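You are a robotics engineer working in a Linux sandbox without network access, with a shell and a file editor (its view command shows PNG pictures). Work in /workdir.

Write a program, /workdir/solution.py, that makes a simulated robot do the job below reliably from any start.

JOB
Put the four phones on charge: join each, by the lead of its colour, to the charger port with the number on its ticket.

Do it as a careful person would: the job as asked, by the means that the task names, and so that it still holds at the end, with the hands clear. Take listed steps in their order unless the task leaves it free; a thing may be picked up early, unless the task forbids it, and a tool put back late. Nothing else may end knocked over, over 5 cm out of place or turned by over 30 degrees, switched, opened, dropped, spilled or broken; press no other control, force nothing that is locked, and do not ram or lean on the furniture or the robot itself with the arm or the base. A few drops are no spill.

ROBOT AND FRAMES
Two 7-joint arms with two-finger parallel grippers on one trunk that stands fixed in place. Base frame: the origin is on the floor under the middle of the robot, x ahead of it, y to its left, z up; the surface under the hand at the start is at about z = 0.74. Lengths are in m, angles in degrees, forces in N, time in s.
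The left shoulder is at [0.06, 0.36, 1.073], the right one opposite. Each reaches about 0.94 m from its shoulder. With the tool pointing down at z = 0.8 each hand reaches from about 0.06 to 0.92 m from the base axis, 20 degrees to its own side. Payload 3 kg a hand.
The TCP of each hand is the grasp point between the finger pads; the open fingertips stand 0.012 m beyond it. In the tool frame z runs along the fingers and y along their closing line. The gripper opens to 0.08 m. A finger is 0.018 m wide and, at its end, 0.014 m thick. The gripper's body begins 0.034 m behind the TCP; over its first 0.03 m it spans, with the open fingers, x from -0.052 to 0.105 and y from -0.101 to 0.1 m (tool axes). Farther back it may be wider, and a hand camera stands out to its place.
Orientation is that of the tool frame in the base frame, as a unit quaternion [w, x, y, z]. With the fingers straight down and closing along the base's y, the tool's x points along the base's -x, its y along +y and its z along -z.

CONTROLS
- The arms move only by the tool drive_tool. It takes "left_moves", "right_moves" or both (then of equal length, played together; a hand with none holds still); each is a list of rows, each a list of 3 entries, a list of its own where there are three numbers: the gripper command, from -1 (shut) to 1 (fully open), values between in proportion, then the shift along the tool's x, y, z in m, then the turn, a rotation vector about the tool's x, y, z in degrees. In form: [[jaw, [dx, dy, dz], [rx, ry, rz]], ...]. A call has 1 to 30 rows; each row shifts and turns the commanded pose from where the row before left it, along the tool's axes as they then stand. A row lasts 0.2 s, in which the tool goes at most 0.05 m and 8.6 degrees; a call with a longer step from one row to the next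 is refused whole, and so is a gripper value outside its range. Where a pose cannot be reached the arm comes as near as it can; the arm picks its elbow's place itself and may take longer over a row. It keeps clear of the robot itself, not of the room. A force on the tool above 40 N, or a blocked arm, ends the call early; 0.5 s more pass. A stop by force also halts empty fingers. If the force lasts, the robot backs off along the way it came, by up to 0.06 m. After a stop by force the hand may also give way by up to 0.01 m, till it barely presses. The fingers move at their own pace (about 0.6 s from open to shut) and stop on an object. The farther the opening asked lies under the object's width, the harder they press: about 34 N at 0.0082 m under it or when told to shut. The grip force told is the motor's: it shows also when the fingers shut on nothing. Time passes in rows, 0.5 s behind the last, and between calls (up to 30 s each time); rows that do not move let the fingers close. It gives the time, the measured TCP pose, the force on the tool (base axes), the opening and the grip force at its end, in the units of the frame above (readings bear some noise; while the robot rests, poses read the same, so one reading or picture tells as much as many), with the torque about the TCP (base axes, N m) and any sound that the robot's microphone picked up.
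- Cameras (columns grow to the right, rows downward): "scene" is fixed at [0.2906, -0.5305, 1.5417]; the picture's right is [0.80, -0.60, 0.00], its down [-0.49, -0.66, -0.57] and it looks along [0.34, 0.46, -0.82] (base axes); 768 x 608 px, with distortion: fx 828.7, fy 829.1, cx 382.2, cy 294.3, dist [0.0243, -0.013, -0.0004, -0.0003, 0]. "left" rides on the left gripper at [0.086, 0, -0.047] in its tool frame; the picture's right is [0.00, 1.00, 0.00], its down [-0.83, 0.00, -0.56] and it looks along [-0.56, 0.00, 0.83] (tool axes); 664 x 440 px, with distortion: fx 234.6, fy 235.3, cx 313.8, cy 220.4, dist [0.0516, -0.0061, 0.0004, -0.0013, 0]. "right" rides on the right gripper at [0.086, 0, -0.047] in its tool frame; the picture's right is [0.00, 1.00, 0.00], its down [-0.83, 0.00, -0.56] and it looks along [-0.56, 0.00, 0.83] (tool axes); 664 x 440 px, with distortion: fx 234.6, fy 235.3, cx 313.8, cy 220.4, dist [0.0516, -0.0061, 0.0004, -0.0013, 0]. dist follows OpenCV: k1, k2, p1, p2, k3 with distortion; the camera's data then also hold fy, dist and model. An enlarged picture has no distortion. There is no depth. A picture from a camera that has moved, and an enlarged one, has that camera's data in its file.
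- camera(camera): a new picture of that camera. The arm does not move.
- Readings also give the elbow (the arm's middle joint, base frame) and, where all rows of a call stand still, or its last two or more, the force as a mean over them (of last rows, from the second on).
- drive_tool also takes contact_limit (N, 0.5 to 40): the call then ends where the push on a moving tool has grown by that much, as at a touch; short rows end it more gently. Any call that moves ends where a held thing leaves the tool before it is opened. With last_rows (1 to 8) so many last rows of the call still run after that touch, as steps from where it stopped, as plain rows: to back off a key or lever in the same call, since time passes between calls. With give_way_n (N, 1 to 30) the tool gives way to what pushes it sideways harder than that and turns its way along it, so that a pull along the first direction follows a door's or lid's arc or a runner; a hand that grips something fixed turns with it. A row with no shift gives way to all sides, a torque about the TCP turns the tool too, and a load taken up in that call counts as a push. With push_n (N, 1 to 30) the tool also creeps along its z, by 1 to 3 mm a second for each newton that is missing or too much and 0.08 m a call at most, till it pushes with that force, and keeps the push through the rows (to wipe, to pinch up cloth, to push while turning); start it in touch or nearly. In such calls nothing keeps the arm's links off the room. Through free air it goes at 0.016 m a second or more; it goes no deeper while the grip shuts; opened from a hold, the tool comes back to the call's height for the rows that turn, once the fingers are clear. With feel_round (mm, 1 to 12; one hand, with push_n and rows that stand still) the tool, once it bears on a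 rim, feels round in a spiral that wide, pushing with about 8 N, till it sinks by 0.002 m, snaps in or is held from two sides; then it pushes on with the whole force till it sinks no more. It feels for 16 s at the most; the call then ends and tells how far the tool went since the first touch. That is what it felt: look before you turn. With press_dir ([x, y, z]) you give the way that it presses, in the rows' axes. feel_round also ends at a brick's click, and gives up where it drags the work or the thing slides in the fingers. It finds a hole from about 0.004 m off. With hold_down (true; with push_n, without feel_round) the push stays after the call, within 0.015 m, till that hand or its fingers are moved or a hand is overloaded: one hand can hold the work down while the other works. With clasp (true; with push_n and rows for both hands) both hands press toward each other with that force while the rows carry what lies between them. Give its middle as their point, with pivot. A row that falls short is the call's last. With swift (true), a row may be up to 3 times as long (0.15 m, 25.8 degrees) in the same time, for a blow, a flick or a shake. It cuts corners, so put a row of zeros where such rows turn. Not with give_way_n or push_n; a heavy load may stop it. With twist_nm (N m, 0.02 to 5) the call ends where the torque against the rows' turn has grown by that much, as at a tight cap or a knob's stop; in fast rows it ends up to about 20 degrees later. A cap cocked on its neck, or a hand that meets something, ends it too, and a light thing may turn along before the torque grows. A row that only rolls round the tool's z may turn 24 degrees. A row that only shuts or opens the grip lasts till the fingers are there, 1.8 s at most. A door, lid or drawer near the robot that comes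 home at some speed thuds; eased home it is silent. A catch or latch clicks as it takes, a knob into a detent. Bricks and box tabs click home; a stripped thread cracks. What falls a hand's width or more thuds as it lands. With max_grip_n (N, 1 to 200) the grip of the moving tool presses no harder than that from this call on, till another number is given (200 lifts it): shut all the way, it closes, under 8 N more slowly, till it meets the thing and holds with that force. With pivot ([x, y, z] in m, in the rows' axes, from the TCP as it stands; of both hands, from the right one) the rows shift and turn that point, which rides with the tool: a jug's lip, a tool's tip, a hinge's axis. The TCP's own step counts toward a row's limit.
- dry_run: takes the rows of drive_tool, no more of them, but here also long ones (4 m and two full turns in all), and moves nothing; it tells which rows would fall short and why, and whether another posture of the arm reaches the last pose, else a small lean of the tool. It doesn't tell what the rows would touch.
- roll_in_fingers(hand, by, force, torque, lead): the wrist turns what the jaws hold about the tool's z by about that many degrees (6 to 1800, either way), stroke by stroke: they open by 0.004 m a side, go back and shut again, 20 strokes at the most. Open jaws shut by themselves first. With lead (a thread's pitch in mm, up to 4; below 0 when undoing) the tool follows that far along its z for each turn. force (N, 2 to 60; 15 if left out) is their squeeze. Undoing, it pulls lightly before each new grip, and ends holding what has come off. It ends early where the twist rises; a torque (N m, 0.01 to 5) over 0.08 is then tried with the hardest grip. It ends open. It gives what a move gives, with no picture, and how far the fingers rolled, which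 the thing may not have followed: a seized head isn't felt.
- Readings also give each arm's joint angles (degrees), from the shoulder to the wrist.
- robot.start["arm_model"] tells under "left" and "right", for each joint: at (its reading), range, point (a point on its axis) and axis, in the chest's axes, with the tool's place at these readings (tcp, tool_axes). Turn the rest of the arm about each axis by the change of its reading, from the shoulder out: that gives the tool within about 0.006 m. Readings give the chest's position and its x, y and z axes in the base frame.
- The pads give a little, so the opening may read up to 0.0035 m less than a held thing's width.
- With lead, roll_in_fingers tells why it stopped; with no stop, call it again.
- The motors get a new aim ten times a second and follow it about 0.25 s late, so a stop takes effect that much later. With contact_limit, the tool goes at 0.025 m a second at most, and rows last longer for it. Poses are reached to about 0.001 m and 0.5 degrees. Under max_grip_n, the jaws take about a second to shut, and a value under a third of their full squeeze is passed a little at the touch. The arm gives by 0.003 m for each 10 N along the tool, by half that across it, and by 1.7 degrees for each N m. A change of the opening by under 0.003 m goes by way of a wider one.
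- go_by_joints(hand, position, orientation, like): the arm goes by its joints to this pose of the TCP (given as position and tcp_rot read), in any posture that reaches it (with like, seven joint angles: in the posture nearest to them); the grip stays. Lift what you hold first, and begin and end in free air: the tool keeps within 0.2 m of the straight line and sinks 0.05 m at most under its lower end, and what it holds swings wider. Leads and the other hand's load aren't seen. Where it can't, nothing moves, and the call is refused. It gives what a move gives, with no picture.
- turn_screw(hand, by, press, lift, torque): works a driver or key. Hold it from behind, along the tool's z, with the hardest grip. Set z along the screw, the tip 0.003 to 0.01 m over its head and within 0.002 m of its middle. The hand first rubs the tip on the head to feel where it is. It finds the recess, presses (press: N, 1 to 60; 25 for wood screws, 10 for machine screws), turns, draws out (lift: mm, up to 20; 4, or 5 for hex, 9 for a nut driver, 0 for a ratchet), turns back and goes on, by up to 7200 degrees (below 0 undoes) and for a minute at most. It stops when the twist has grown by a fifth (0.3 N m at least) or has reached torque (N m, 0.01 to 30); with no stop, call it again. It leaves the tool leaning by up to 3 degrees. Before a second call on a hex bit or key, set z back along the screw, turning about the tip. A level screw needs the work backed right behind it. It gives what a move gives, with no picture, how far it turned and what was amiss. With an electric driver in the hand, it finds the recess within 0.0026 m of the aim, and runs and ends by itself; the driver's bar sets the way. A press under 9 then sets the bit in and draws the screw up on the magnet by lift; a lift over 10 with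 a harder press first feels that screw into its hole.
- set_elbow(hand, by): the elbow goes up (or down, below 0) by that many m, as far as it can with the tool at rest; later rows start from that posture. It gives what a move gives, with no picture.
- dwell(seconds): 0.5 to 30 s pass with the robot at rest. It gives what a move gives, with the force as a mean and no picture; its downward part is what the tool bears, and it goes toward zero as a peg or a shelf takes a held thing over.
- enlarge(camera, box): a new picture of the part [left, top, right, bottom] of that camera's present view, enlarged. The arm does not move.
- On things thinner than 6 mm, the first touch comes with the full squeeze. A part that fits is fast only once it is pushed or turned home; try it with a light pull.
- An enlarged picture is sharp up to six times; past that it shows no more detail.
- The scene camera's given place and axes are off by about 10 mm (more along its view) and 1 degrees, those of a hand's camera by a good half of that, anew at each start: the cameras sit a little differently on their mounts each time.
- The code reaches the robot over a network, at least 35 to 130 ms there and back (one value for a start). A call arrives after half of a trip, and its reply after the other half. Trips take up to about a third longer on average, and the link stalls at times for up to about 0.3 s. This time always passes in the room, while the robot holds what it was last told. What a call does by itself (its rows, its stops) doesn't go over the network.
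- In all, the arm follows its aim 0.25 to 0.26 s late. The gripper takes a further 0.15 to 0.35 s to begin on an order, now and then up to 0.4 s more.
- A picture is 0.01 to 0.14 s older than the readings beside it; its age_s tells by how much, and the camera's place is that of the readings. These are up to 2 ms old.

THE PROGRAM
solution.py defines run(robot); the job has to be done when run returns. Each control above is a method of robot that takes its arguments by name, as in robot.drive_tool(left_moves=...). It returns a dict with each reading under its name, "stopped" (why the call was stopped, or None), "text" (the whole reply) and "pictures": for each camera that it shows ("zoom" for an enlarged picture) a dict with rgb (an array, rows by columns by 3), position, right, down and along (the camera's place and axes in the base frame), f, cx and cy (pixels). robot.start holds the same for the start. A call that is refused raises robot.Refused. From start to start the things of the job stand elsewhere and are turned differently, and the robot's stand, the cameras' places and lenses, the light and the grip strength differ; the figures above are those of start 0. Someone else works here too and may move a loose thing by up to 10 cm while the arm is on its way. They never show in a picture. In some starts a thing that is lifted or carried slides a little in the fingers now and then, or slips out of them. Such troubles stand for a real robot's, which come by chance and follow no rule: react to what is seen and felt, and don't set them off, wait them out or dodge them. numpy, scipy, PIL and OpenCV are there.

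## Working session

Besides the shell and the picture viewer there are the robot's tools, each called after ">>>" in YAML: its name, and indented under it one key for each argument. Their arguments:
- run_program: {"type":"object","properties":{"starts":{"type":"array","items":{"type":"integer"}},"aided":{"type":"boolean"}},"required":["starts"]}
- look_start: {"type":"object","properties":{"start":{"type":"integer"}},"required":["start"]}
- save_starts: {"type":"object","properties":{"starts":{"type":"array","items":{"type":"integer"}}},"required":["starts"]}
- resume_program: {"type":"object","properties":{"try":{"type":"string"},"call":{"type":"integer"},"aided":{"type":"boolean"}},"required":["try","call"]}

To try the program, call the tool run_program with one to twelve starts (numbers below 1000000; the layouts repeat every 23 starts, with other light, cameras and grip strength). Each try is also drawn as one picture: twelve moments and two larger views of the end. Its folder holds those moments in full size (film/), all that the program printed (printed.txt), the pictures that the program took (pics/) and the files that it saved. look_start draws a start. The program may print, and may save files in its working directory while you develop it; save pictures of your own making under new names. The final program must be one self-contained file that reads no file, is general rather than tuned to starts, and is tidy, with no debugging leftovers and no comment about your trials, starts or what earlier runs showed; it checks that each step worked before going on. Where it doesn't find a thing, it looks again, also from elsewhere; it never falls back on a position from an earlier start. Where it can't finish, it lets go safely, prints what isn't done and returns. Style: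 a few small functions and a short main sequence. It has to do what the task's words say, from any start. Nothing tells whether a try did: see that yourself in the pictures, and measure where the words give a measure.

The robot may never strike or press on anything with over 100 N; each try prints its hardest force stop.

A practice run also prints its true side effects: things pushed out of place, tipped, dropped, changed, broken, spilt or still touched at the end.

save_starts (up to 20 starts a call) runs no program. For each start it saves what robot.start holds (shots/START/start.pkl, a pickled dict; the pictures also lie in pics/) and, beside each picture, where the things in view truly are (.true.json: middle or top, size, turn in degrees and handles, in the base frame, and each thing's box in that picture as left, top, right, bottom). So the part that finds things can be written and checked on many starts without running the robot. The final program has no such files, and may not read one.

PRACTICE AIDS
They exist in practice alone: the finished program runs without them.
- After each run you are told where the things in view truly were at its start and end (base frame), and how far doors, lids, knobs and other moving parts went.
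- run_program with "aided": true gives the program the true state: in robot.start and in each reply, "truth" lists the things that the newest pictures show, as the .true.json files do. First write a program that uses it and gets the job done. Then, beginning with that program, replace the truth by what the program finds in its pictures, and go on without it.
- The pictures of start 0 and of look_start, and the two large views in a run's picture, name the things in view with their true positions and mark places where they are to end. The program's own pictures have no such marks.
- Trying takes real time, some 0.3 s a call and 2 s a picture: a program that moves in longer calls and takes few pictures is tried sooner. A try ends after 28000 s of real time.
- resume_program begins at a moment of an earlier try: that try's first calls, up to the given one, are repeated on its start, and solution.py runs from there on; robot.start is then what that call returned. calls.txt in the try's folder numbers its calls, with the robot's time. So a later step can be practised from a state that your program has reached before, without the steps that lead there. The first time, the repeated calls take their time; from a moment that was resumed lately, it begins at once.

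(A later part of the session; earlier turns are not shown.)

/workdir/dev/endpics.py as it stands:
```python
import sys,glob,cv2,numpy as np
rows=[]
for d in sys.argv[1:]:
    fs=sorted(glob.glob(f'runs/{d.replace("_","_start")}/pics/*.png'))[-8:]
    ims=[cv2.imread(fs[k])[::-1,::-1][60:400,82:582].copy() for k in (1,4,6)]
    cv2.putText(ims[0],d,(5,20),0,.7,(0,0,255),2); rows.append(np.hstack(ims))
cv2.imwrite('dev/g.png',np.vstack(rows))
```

>>> run_program:
  starts: [4602,4604,4605,4606,4607,4608,4609,4611,4612,4613,4614,4622]

```text
start 4602: the program ran to its end; ended at 788 s after 477 calls; force stops 0; side effects: none; picture: runs/029_start4602/film.png
truly, at the start (base frame, m): red charging lead middle [0.614, 0.051, 0.742]; wide red plug middle [0.7, 0.064, 0.744], turned -100.0 degrees; narrow red plug middle [0.69, 0.009, 0.744], turned -100.0 degrees; yellow charging lead middle [0.716, -0.379, 0.742]; wide yellow plug middle [0.803, -0.385, 0.744], turned -113.0 degrees; narrow yellow plug middle [0.781, -0.436, 0.744], turned -113.0 degrees; blue charging lead middle [0.644, 0.256, 0.742]; wide blue plug middle [0.719, 0.3, 0.744], turned -78.0 degrees; narrow blue plug middle [0.73, 0.245, 0.744], turned -78.0 degrees; green charging lead middle [0.614, -0.126, 0.742]; wide green plug middle [0.68, -0.07, 0.744], turned -68.0 degrees; narrow green plug middle [0.701, -0.122, 0.744], turned -68.0 degrees
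truly, at the end (base frame, m): red charging lead middle [0.667, 0.12, 0.778]; wide red plug middle [0.747, -0.022, 0.786], turned -90.0 degrees; narrow red plug middle [0.747, 0.207, 0.786], turned 90.0 degrees; yellow charging lead middle [0.665, 0.054, 0.77]; wide yellow plug middle [0.747, -0.058, 0.786], turned -90.0 degrees; narrow yellow plug middle [0.747, 0.103, 0.786], turned 90.0 degrees; blue charging lead middle [0.667, -0.119, 0.77]; wide blue plug middle [0.747, 0.014, 0.786], turned 90.0 degrees; narrow blue plug middle [0.747, -0.183, 0.786], turned -90.0 degrees; green charging lead middle [0.666, -0.223, 0.771]; wide green plug middle [0.747, -0.094, 0.786], turned 90.0 degrees; narrow green plug middle [0.747, -0.287, 0.786], turned -90.0 degrees

start 4604: the program ran to its end; ended at 781 s after 459 calls; force stops 0; side effects: none; picture: runs/029_start4604/film.png
truly, at the start (base frame, m): red charging lead middle [0.598, 0.079, 0.743]; wide red plug middle [0.662, 0.134, 0.744], turned -72.0 degrees; narrow red plug middle [0.689, 0.081, 0.744], turned -71.0 degrees; yellow charging lead middle [0.699, -0.407, 0.742]; wide yellow plug middle [0.75, -0.337, 0.744], turned -55.0 degrees; narrow yellow plug middle [0.782, -0.383, 0.744], turned -55.0 degrees; blue charging lead middle [0.683, 0.305, 0.742]; wide blue plug middle [0.769, 0.298, 0.744], turned -114.0 degrees; narrow blue plug middle [0.746, 0.247, 0.744], turned -114.0 degrees; green charging lead middle [0.574, -0.048, 0.742]; wide green plug middle [0.658, -0.074, 0.744], turned -128.0 degrees; narrow green plug middle [0.621, -0.122, 0.744], turned -127.0 degrees
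truly, at the end (base frame, m): red charging lead middle [0.665, 0.12, 0.775]; wide red plug middle [0.747, -0.023, 0.786], turned -90.0 degrees; narrow red plug middle [0.747, 0.207, 0.786], turned 90.0 degrees; yellow charging lead middle [0.666, 0.056, 0.769]; wide yellow plug middle [0.747, -0.058, 0.786], turned -90.0 degrees; narrow yellow plug middle [0.747, 0.103, 0.786], turned 90.0 degrees; blue charging lead middle [0.669, -0.122, 0.768]; wide blue plug middle [0.747, 0.014, 0.786], turned 90.0 degrees; narrow blue plug middle [0.747, -0.183, 0.786], turned -90.0 degrees; green charging lead middle [0.666, -0.222, 0.771]; wide green plug middle [0.747, -0.094, 0.786], turned 90.0 degrees; narrow green plug middle [0.747, -0.287, 0.786], turned -90.0 degrees

start 4605: the program ran to its end; ended at 760 s after 460 calls; force stops 0; side effects: none; picture: runs/029_start4605/film.png
truly, at the start (base frame, m): red charging lead middle [0.584, 0.022, 0.742]; wide red plug middle [0.671, 0.027, 0.744], turned -105.0 degrees; narrow red plug middle [0.656, -0.027, 0.744], turned -105.0 degrees; yellow charging lead middle [0.656, -0.312, 0.742]; wide yellow plug middle [0.73, -0.267, 0.744], turned -77.0 degrees; narrow yellow plug middle [0.742, -0.321, 0.744], turned -77.0 degrees; blue charging lead middle [0.718, 0.36, 0.742]; wide blue plug middle [0.802, 0.339, 0.744], turned -123.0 degrees; narrow blue plug middle [0.771, 0.292, 0.744], turned -123.0 degrees; green charging lead middle [0.618, -0.125, 0.742]; wide green plug middle [0.701, -0.086, 0.744], turned -108.0 degrees; narrow green plug middle [0.683, -0.139, 0.744], turned -108.0 degrees
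truly, at the end (base frame, m): red charging lead middle [0.667, 0.12, 0.777]; wide red plug middle [0.747, -0.022, 0.786], turned -90.0 degrees; narrow red plug middle [0.747, 0.207, 0.786], turned 90.0 degrees; yellow charging lead middle [0.665, 0.053, 0.77]; wide yellow plug middle [0.747, -0.058, 0.786], turned -90.0 degrees; narrow yellow plug middle [0.747, 0.103, 0.786], turned 90.0 degrees; blue charging lead middle [0.669, -0.121, 0.769]; wide blue plug middle [0.747, 0.014, 0.786], turned 90.0 degrees; narrow blue plug middle [0.747, -0.183, 0.786], turned -90.0 degrees; green charging lead middle [0.673, -0.236, 0.766]; wide green plug middle [0.747, -0.094, 0.786], turned 90.0 degrees; narrow green plug middle [0.747, -0.287, 0.786], turned -90.0 degrees

start 4606: the program ran to its end; ended at 774 s after 466 calls; force stops 0; side effects: none; picture: runs/029_start4606/film.png
truly, at the start (base frame, m): red charging lead middle [0.57, -0.067, 0.742]; wide red plug middle [0.633, -0.007, 0.744], turned -66.0 degrees; narrow red plug middle [0.656, -0.058, 0.744], turned -66.0 degrees; yellow charging lead middle [0.644, -0.252, 0.742]; wide yellow plug middle [0.727, -0.279, 0.744], turned -127.0 degrees; narrow yellow plug middle [0.693, -0.323, 0.744], turned -127.0 degrees; blue charging lead middle [0.626, 0.243, 0.742]; wide blue plug middle [0.713, 0.249, 0.744], turned -105.0 degrees; narrow blue plug middle [0.698, 0.195, 0.744], turned -105.0 degrees; green charging lead middle [0.603, -0.122, 0.745]; wide green plug middle [0.712, -0.15, 0.744], turned -121.0 degrees; narrow green plug middle [0.683, -0.198, 0.744], turned -121.0 degrees
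truly, at the end (base frame, m): red charging lead middle [0.666, 0.072, 0.778]; wide red plug middle [0.747, -0.073, 0.786], turned -90.0 degrees; narrow red plug middle [0.747, 0.156, 0.786], turned 90.0 degrees; yellow charging lead middle [0.664, 0.004, 0.771]; wide yellow plug middle [0.747, -0.108, 0.786], turned -90.0 degrees; narrow yellow plug middle [0.747, 0.052, 0.786], turned 90.0 degrees; blue charging lead middle [0.668, -0.17, 0.769]; wide blue plug middle [0.747, -0.037, 0.786], turned 90.0 degrees; narrow blue plug middle [0.747, -0.233, 0.786], turned -90.0 degrees; green charging lead middle [0.646, -0.262, 0.772]; wide green plug middle [0.747, -0.144, 0.786], turned 90.0 degrees; narrow green plug middle [0.747, -0.337, 0.786], turned -90.0 degrees; case middle [0.7, 0.905, 0.761], turned -90.0 degrees

start 4607: the program ran to its end; ended at 817 s after 480 calls; force stops 0; side effects: none; picture: runs/029_start4607/film.png
truly, at the start (base frame, m): red charging lead middle [0.631, -0.025, 0.742]; wide red plug middle [0.708, 0.016, 0.744], turned -81.0 degrees; narrow red plug middle [0.717, -0.04, 0.744], turned -81.0 degrees; yellow charging lead middle [0.665, -0.255, 0.742]; wide yellow plug middle [0.744, -0.22, 0.744], turned -85.0 degrees; narrow yellow plug middle [0.749, -0.276, 0.744], turned -85.0 degrees; blue charging lead middle [0.563, 0.195, 0.741]; wide blue plug middle [0.641, 0.233, 0.744], turned -83.0 degrees; narrow blue plug middle [0.648, 0.177, 0.744], turned -83.0 degrees; green charging lead middle [0.605, -0.071, 0.743]; wide green plug middle [0.691, -0.089, 0.745], turned -120.0 degrees; narrow green plug middle [0.66, -0.137, 0.744], turned -121.0 degrees
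truly, at the end (base frame, m): red charging lead middle [0.665, 0.123, 0.778]; narrow red plug middle [0.747, 0.207, 0.786], turned 90.0 degrees; yellow charging lead middle [0.665, 0.057, 0.768]; narrow yellow plug middle [0.747, 0.103, 0.785], turned 90.0 degrees; blue charging lead middle [0.668, -0.12, 0.768]; wide blue plug middle [0.747, 0.014, 0.786], turned 90.0 degrees; narrow blue plug middle [0.747, -0.183, 0.786], turned -90.0 degrees; green charging lead middle [0.666, -0.223, 0.771]; wide green plug middle [0.747, -0.094, 0.786], turned 90.0 degrees; narrow green plug middle [0.747, -0.287, 0.786], turned -90.0 degrees
Trying again: the left arm did not get where it was sent (stopped in row 6 (left hand): the held thing left the tool; the commanded pose is now the measured one).

start 4608: the program ran to its end; ended at 776 s after 473 calls; force stops 0; side effects: none; picture: runs/029_start4608/film.png
truly, at the start (base frame, m): red charging lead middle [0.621, -0.019, 0.742]; wide red plug middle [0.689, 0.035, 0.744], turned -71.0 degrees; narrow red plug middle [0.707, -0.018, 0.744], turned -71.0 degrees; yellow charging lead middle [0.726, -0.391, 0.742]; wide yellow plug middle [0.834, -0.365, 0.744], turned -93.0 degrees; narrow yellow plug middle [0.831, -0.421, 0.744], turned -93.0 degrees; blue charging lead middle [0.635, 0.206, 0.742]; wide blue plug middle [0.703, 0.26, 0.744], turned -70.0 degrees; narrow blue plug middle [0.722, 0.208, 0.744], turned -70.0 degrees; green charging lead middle [0.573, -0.198, 0.742]; wide green plug middle [0.624, -0.128, 0.744], turned -55.0 degrees; narrow green plug middle [0.656, -0.174, 0.744], turned -55.0 degrees
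truly, at the end (base frame, m): red charging lead middle [0.666, 0.118, 0.779]; wide red plug middle [0.747, -0.023, 0.786], turned -90.0 degrees; narrow red plug middle [0.747, 0.206, 0.786], turned 90.0 degrees; yellow charging lead middle [0.649, 0.027, 0.773]; wide yellow plug middle [0.747, -0.058, 0.786], turned -90.0 degrees; narrow yellow plug middle [0.747, 0.102, 0.786], turned 90.0 degrees; blue charging lead middle [0.667, -0.12, 0.768]; wide blue plug middle [0.747, 0.013, 0.786], turned 90.0 degrees; narrow blue plug middle [0.747, -0.183, 0.786], turned -90.0 degrees; green charging lead middle [0.666, -0.223, 0.771]; wide green plug middle [0.747, -0.094, 0.786], turned 90.0 degrees; narrow green plug middle [0.747, -0.287, 0.786], turned -90.0 degrees

start 4609: the program ran to its end; ended at 757 s after 469 calls; force stops 0; side effects: none; picture: runs/029_start4609/film.png
truly, at the start (base frame, m): red charging lead middle [0.63, 0.097, 0.742]; wide red plug middle [0.71, 0.069, 0.744], turned -127.0 degrees; narrow red plug middle [0.675, 0.028, 0.744], turned -126.0 degrees; yellow charging lead middle [0.592, -0.291, 0.742]; wide yellow plug middle [0.681, -0.307, 0.745], turned -112.0 degrees; narrow yellow plug middle [0.654, -0.354, 0.744], turned -118.0 degrees; blue charging lead middle [0.57, 0.23, 0.742]; wide blue plug middle [0.655, 0.28, 0.744], turned -73.0 degrees; narrow blue plug middle [0.646, 0.212, 0.744], turned -79.0 degrees; green charging lead middle [0.634, -0.22, 0.743]; wide green plug middle [0.714, -0.186, 0.744], turned -86.0 degrees; narrow green plug middle [0.718, -0.242, 0.744], turned -86.0 degrees
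truly, at the end (base frame, m): red charging lead middle [0.667, 0.07, 0.777]; narrow red plug middle [0.747, 0.156, 0.786], turned 90.0 degrees; yellow charging lead middle [0.664, 0.004, 0.77]; wide yellow plug middle [0.747, -0.108, 0.786], turned -90.0 degrees; narrow yellow plug middle [0.747, 0.052, 0.786], turned 90.0 degrees; blue charging lead middle [0.668, -0.17, 0.769]; wide blue plug middle [0.747, -0.037, 0.786], turned 90.0 degrees; narrow blue plug middle [0.747, -0.233, 0.786], turned -90.0 degrees; green charging lead middle [0.666, -0.273, 0.771]; wide green plug middle [0.747, -0.144, 0.786], turned 90.0 degrees; narrow green plug middle [0.747, -0.337, 0.786], turned -90.0 degrees

start 4611: the program ran to its end; ended at 764 s after 468 calls; force stops 0; side effects: none; picture: runs/029_start4611/film.png
truly, at the start (base frame, m): red charging lead middle [0.614, 0.061, 0.743]; wide red plug middle [0.669, 0.128, 0.745], turned -58.0 degrees; narrow red plug middle [0.699, 0.081, 0.744], turned -58.0 degrees; yellow charging lead middle [0.625, -0.419, 0.742]; wide yellow plug middle [0.674, -0.347, 0.744], turned -53.0 degrees; narrow yellow plug middle [0.707, -0.392, 0.744], turned -53.0 degrees; blue charging lead middle [0.589, 0.207, 0.742]; wide blue plug middle [0.67, 0.239, 0.744], turned -87.0 degrees; narrow blue plug middle [0.673, 0.184, 0.744], turned -88.0 degrees; green charging lead middle [0.582, -0.109, 0.742]; wide green plug middle [0.669, -0.115, 0.744], turned -113.0 degrees; narrow green plug middle [0.647, -0.167, 0.744], turned -113.0 degrees
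truly, at the end (base frame, m): red charging lead middle [0.668, 0.12, 0.778]; wide red plug middle [0.747, -0.023, 0.786], turned -90.0 degrees; narrow red plug middle [0.747, 0.207, 0.786], turned 90.0 degrees; yellow charging lead middle [0.664, 0.053, 0.771]; wide yellow plug middle [0.747, -0.058, 0.786], turned -90.0 degrees; narrow yellow plug middle [0.747, 0.102, 0.786], turned 90.0 degrees; blue charging lead middle [0.668, -0.12, 0.77]; wide blue plug middle [0.747, 0.013, 0.786], turned 90.0 degrees; narrow blue plug middle [0.747, -0.183, 0.786], turned -90.0 degrees; green charging lead middle [0.666, -0.223, 0.77]; wide green plug middle [0.747, -0.094, 0.786], turned 90.0 degrees; narrow green plug middle [0.747, -0.287, 0.786], turned -90.0 degrees

start 4612: the program ran to its end; ended at 768 s after 474 calls; force stops 0; side effects: none; picture: runs/029_start4612/film.png
truly, at the start (base frame, m): red charging lead middle [0.555, 0.066, 0.74]; wide red plug middle [0.637, 0.036, 0.744], turned -128.0 degrees; narrow red plug middle [0.601, -0.008, 0.744], turned -128.0 degrees; yellow charging lead middle [0.735, -0.411, 0.742]; wide yellow plug middle [0.824, -0.405, 0.744], turned -103.0 degrees; narrow yellow plug middle [0.811, -0.46, 0.744], turned -103.0 degrees; blue charging lead middle [0.604, 0.186, 0.743]; wide blue plug middle [0.687, 0.221, 0.744], turned -90.0 degrees; narrow blue plug middle [0.684, 0.153, 0.744], turned -88.0 degrees; green charging lead middle [0.575, -0.139, 0.742]; wide green plug middle [0.636, -0.078, 0.744], turned -64.0 degrees; narrow green plug middle [0.66, -0.128, 0.744], turned -64.0 degrees
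truly, at the end (base frame, m): red charging lead middle [0.667, 0.121, 0.779]; wide red plug middle [0.747, -0.022, 0.786], turned -90.0 degrees; narrow red plug middle [0.747, 0.207, 0.786], turned 90.0 degrees; yellow charging lead middle [0.661, 0.051, 0.771]; wide yellow plug middle [0.747, -0.058, 0.786], turned -90.0 degrees; narrow yellow plug middle [0.747, 0.103, 0.786], turned 90.0 degrees; blue charging lead middle [0.668, -0.119, 0.769]; wide blue plug middle [0.747, 0.014, 0.786], turned 90.0 degrees; narrow blue plug middle [0.747, -0.183, 0.786], turned -90.0 degrees; green charging lead middle [0.666, -0.222, 0.771]; wide green plug middle [0.747, -0.094, 0.786], turned 90.0 degrees; narrow green plug middle [0.747, -0.287, 0.786], turned -90.0 degrees

start 4613: the program ran to its end; ended at 812 s after 470 calls; force stops 0; side effects: none; picture: runs/029_start4613/film.png
truly, at the start (base frame, m): red charging lead middle [0.611, 0.016, 0.744]; wide red plug middle [0.682, 0.102, 0.744], turned -53.0 degrees; narrow red plug middle [0.715, 0.057, 0.744], turned -53.0 degrees; yellow charging lead middle [0.548, -0.288, 0.739]; wide yellow plug middle [0.63, -0.264, 0.744], turned -92.0 degrees; narrow yellow plug middle [0.628, -0.32, 0.744], turned -92.0 degrees; blue charging lead middle [0.609, 0.171, 0.742]; wide blue plug middle [0.688, 0.207, 0.744], turned -84.0 degrees; narrow blue plug middle [0.693, 0.152, 0.744], turned -84.0 degrees; green charging lead middle [0.602, -0.055, 0.742]; wide green plug middle [0.682, -0.023, 0.744], turned -87.0 degrees; narrow green plug middle [0.685, -0.079, 0.744], turned -87.0 degrees
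truly, at the end (base frame, m): red charging lead middle [0.65, 0.11, 0.772]; narrow red plug middle [0.747, 0.206, 0.786], turned 90.0 degrees; yellow charging lead middle [0.665, 0.054, 0.771]; narrow yellow plug middle [0.747, 0.102, 0.786], turned 90.0 degrees; blue charging lead middle [0.671, -0.123, 0.768]; wide blue plug middle [0.747, 0.013, 0.786], turned 90.0 degrees; narrow blue plug middle [0.747, -0.183, 0.786], turned -90.0 degrees; green charging lead middle [0.666, -0.223, 0.771]; wide green plug middle [0.747, -0.094, 0.786], turned 90.0 degrees; narrow green plug middle [0.747, -0.287, 0.786], turned -90.0 degrees

start 4614: the program ran to its end; ended at 809 s after 471 calls; force stops 0; side effects: none; picture: runs/029_start4614/film.png
truly, at the start (base frame, m): red charging lead middle [0.632, 0.048, 0.742]; wide red plug middle [0.71, 0.086, 0.744], turned -83.0 degrees; narrow red plug middle [0.717, 0.031, 0.744], turned -83.0 degrees; yellow charging lead middle [0.75, -0.461, 0.742]; wide yellow plug middle [0.846, -0.433, 0.744], turned -106.0 degrees; narrow yellow plug middle [0.83, -0.487, 0.744], turned -106.0 degrees; blue charging lead middle [0.609, 0.287, 0.742]; wide blue plug middle [0.692, 0.311, 0.744], turned -93.0 degrees; narrow blue plug middle [0.689, 0.255, 0.744], turned -93.0 degrees; green charging lead middle [0.61, -0.11, 0.742]; wide green plug middle [0.682, -0.062, 0.744], turned -76.0 degrees; narrow green plug middle [0.696, -0.116, 0.744], turned -75.0 degrees
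truly, at the end (base frame, m): red charging lead middle [0.667, 0.07, 0.775]; wide red plug middle [0.747, -0.072, 0.786], turned -90.0 degrees; narrow red plug middle [0.747, 0.157, 0.785], turned 90.0 degrees; yellow charging lead middle [0.661, 0.008, 0.767]; wide yellow plug middle [0.747, -0.108, 0.786], turned -90.0 degrees; narrow yellow plug middle [0.747, 0.053, 0.786], turned 90.0 degrees; blue charging lead middle [0.668, -0.17, 0.768]; wide blue plug middle [0.747, -0.036, 0.786], turned 90.0 degrees; narrow blue plug middle [0.747, -0.233, 0.786], turned -90.0 degrees; green charging lead middle [0.666, -0.273, 0.771]; wide green plug middle [0.747, -0.144, 0.786], turned 90.0 degrees; narrow green plug middle [0.747, -0.337, 0.786], turned -90.0 degrees

start 4622: the program ran to its end; ended at 796 s after 483 calls; force stops 0; side effects: none; picture: runs/029_start4622/film.png
truly, at the start (base frame, m): red charging lead middle [0.624, 0.048, 0.743]; wide red plug middle [0.682, 0.116, 0.744], turned -59.0 degrees; narrow red plug middle [0.709, 0.067, 0.744], turned -60.0 degrees; yellow charging lead middle [0.582, -0.242, 0.742]; wide yellow plug middle [0.668, -0.253, 0.744], turned -116.0 degrees; narrow yellow plug middle [0.643, -0.303, 0.744], turned -117.0 degrees; blue charging lead middle [0.582, 0.273, 0.742]; wide blue plug middle [0.629, 0.346, 0.744], turned -51.0 degrees; narrow blue plug middle [0.664, 0.302, 0.744], turned -51.0 degrees; green charging lead middle [0.63, -0.036, 0.742]; wide green plug middle [0.716, -0.02, 0.745], turned -96.0 degrees; narrow green plug middle [0.708, -0.075, 0.744], turned -98.0 degrees
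truly, at the end (base frame, m): red charging lead middle [0.667, 0.222, 0.771]; wide red plug middle [0.747, 0.077, 0.786], turned -90.0 degrees; narrow red plug middle [0.747, 0.307, 0.786], turned 90.0 degrees; yellow charging lead middle [0.667, 0.153, 0.771]; wide yellow plug middle [0.747, 0.042, 0.786], turned -91.0 degrees; narrow yellow plug middle [0.747, 0.203, 0.786], turned 90.0 degrees; blue charging lead middle [0.701, -0.018, 0.778]; wide blue plug middle [0.747, 0.113, 0.786], turned 90.0 degrees; narrow blue plug middle [0.747, -0.083, 0.786], turned -90.0 degrees; green charging lead middle [0.666, -0.124, 0.773]; wide green plug middle [0.747, 0.006, 0.786], turned 90.0 degrees; narrow green plug middle [0.747, -0.187, 0.786], turned -90.0 degrees
Pressing the wide yellow plug home again.
```

```bash
cd /workdir && python dev/endpics.py 029_4607 029_4609 029_4613 029_4622; cmp solution.py final_v8.py && echo same; for d in runs/029_*; do echo "$d: $(cat $d/printed.txt | tr '\n' ' ' | cut -c1-200)"; done; ls runs/029_start4622/pics | tail -12
```

```text
same
runs/029_start4602: 
runs/029_start4604: 
runs/029_start4605: 
runs/029_start4606: 
runs/029_start4607: Trying again: the left arm did not get where it was sent (stopped in row 6 (left hand): the held thing left the tool; the commanded pose is now the measured one). 
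runs/029_start4608: 
runs/029_start4609: 
runs/029_start4611: 
runs/029_start4612: 
runs/029_start4613: 
runs/029_start4614: 
runs/029_start4622: Pressing the wide yellow plug home again. 
503_left.json
503_left.png
506_left.json
506_left.png
521_left.json
521_left.png
524_left.json
524_left.png
527_left.json
527_left.png
531_left.json
531_left.png
```

View /workdir/dev/g.png

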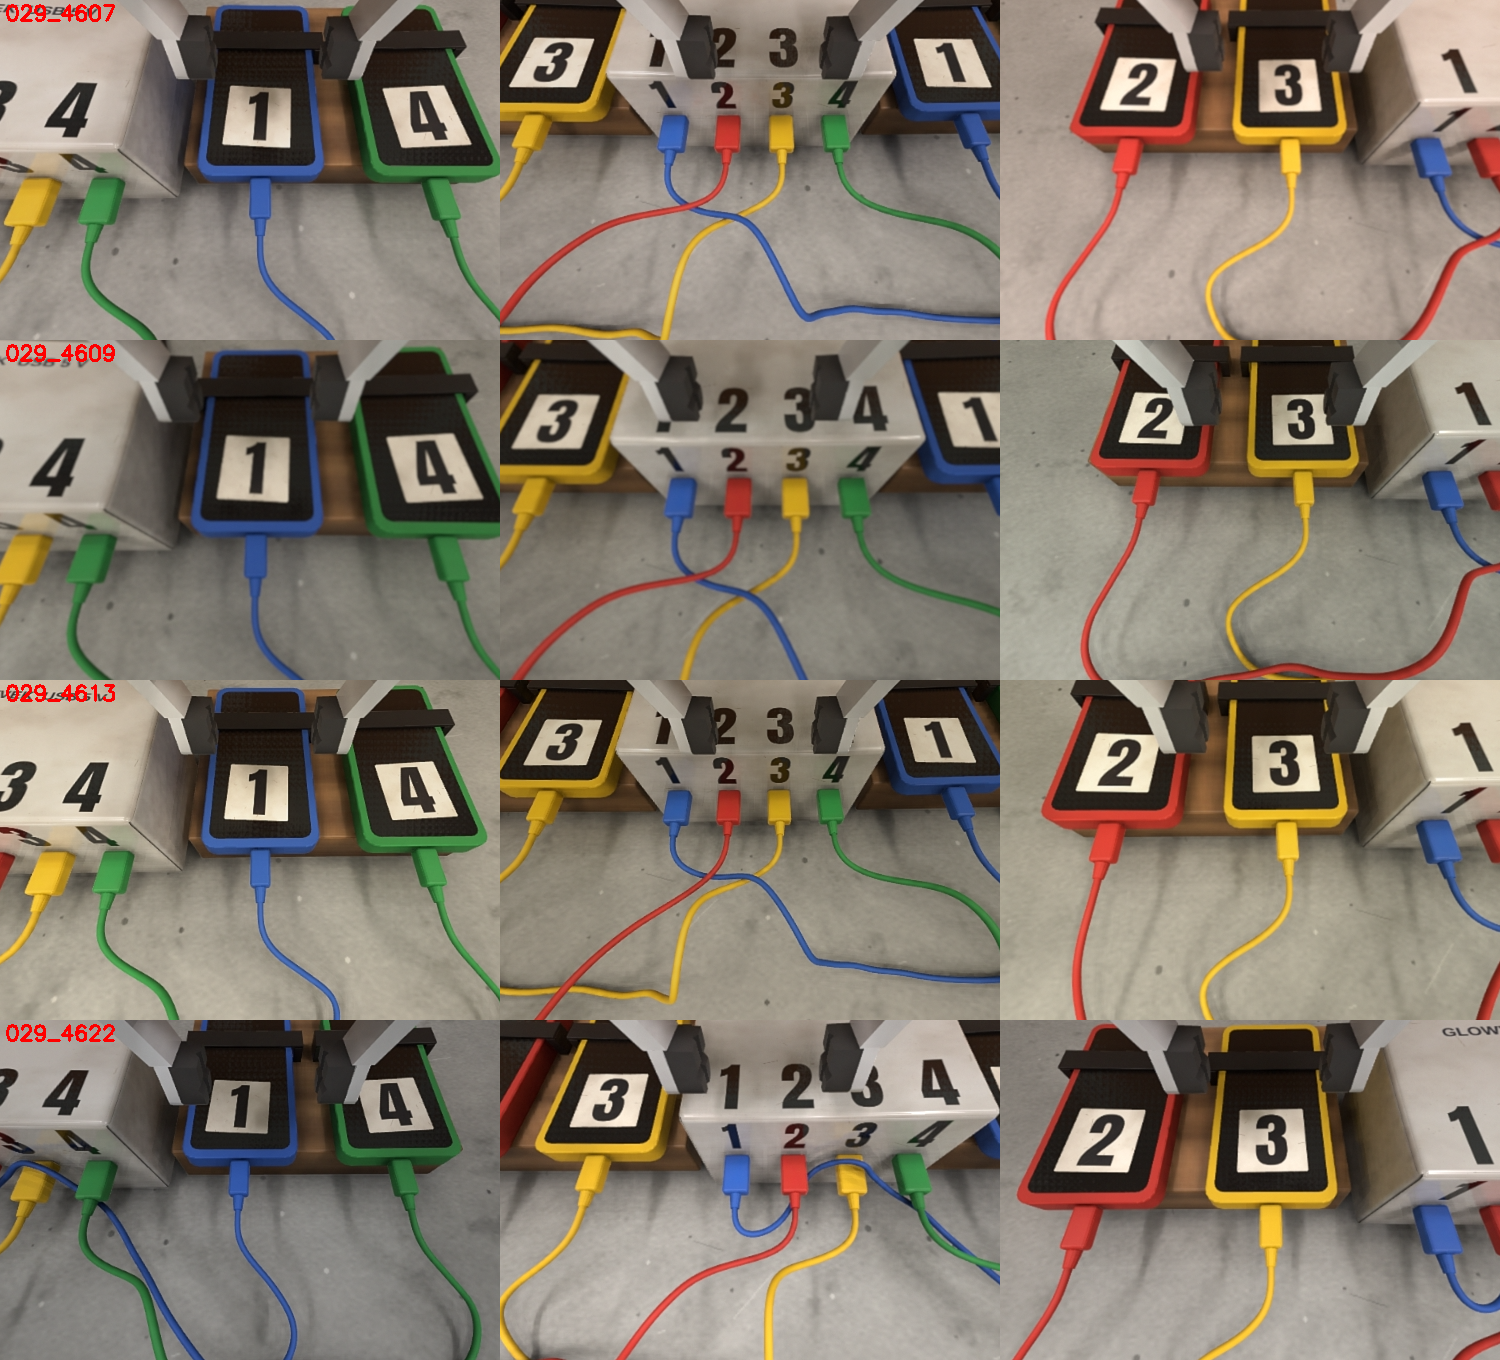

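View /workdir/runs/029_start4622/film.png

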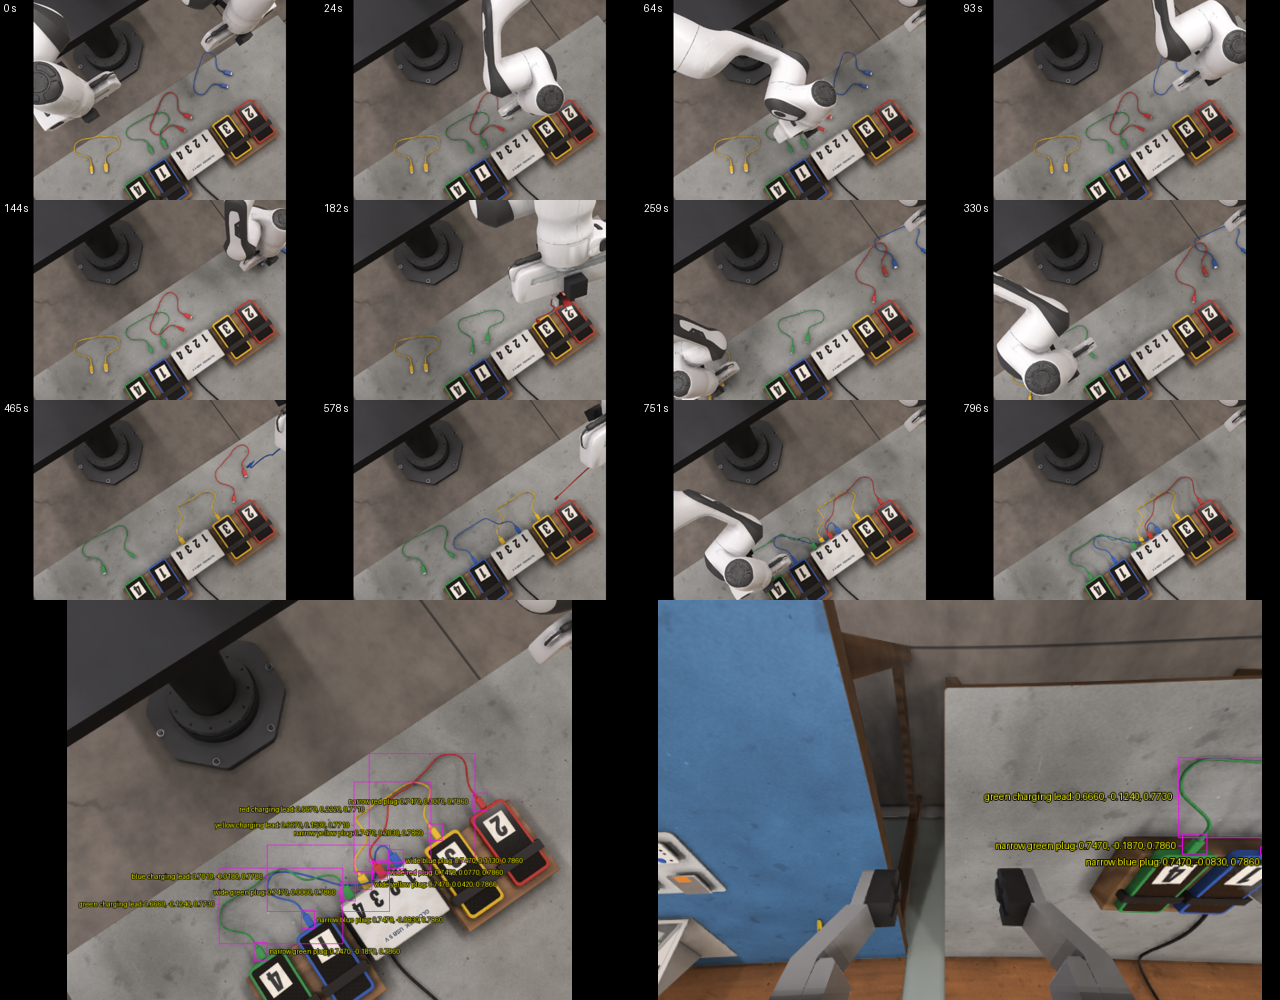

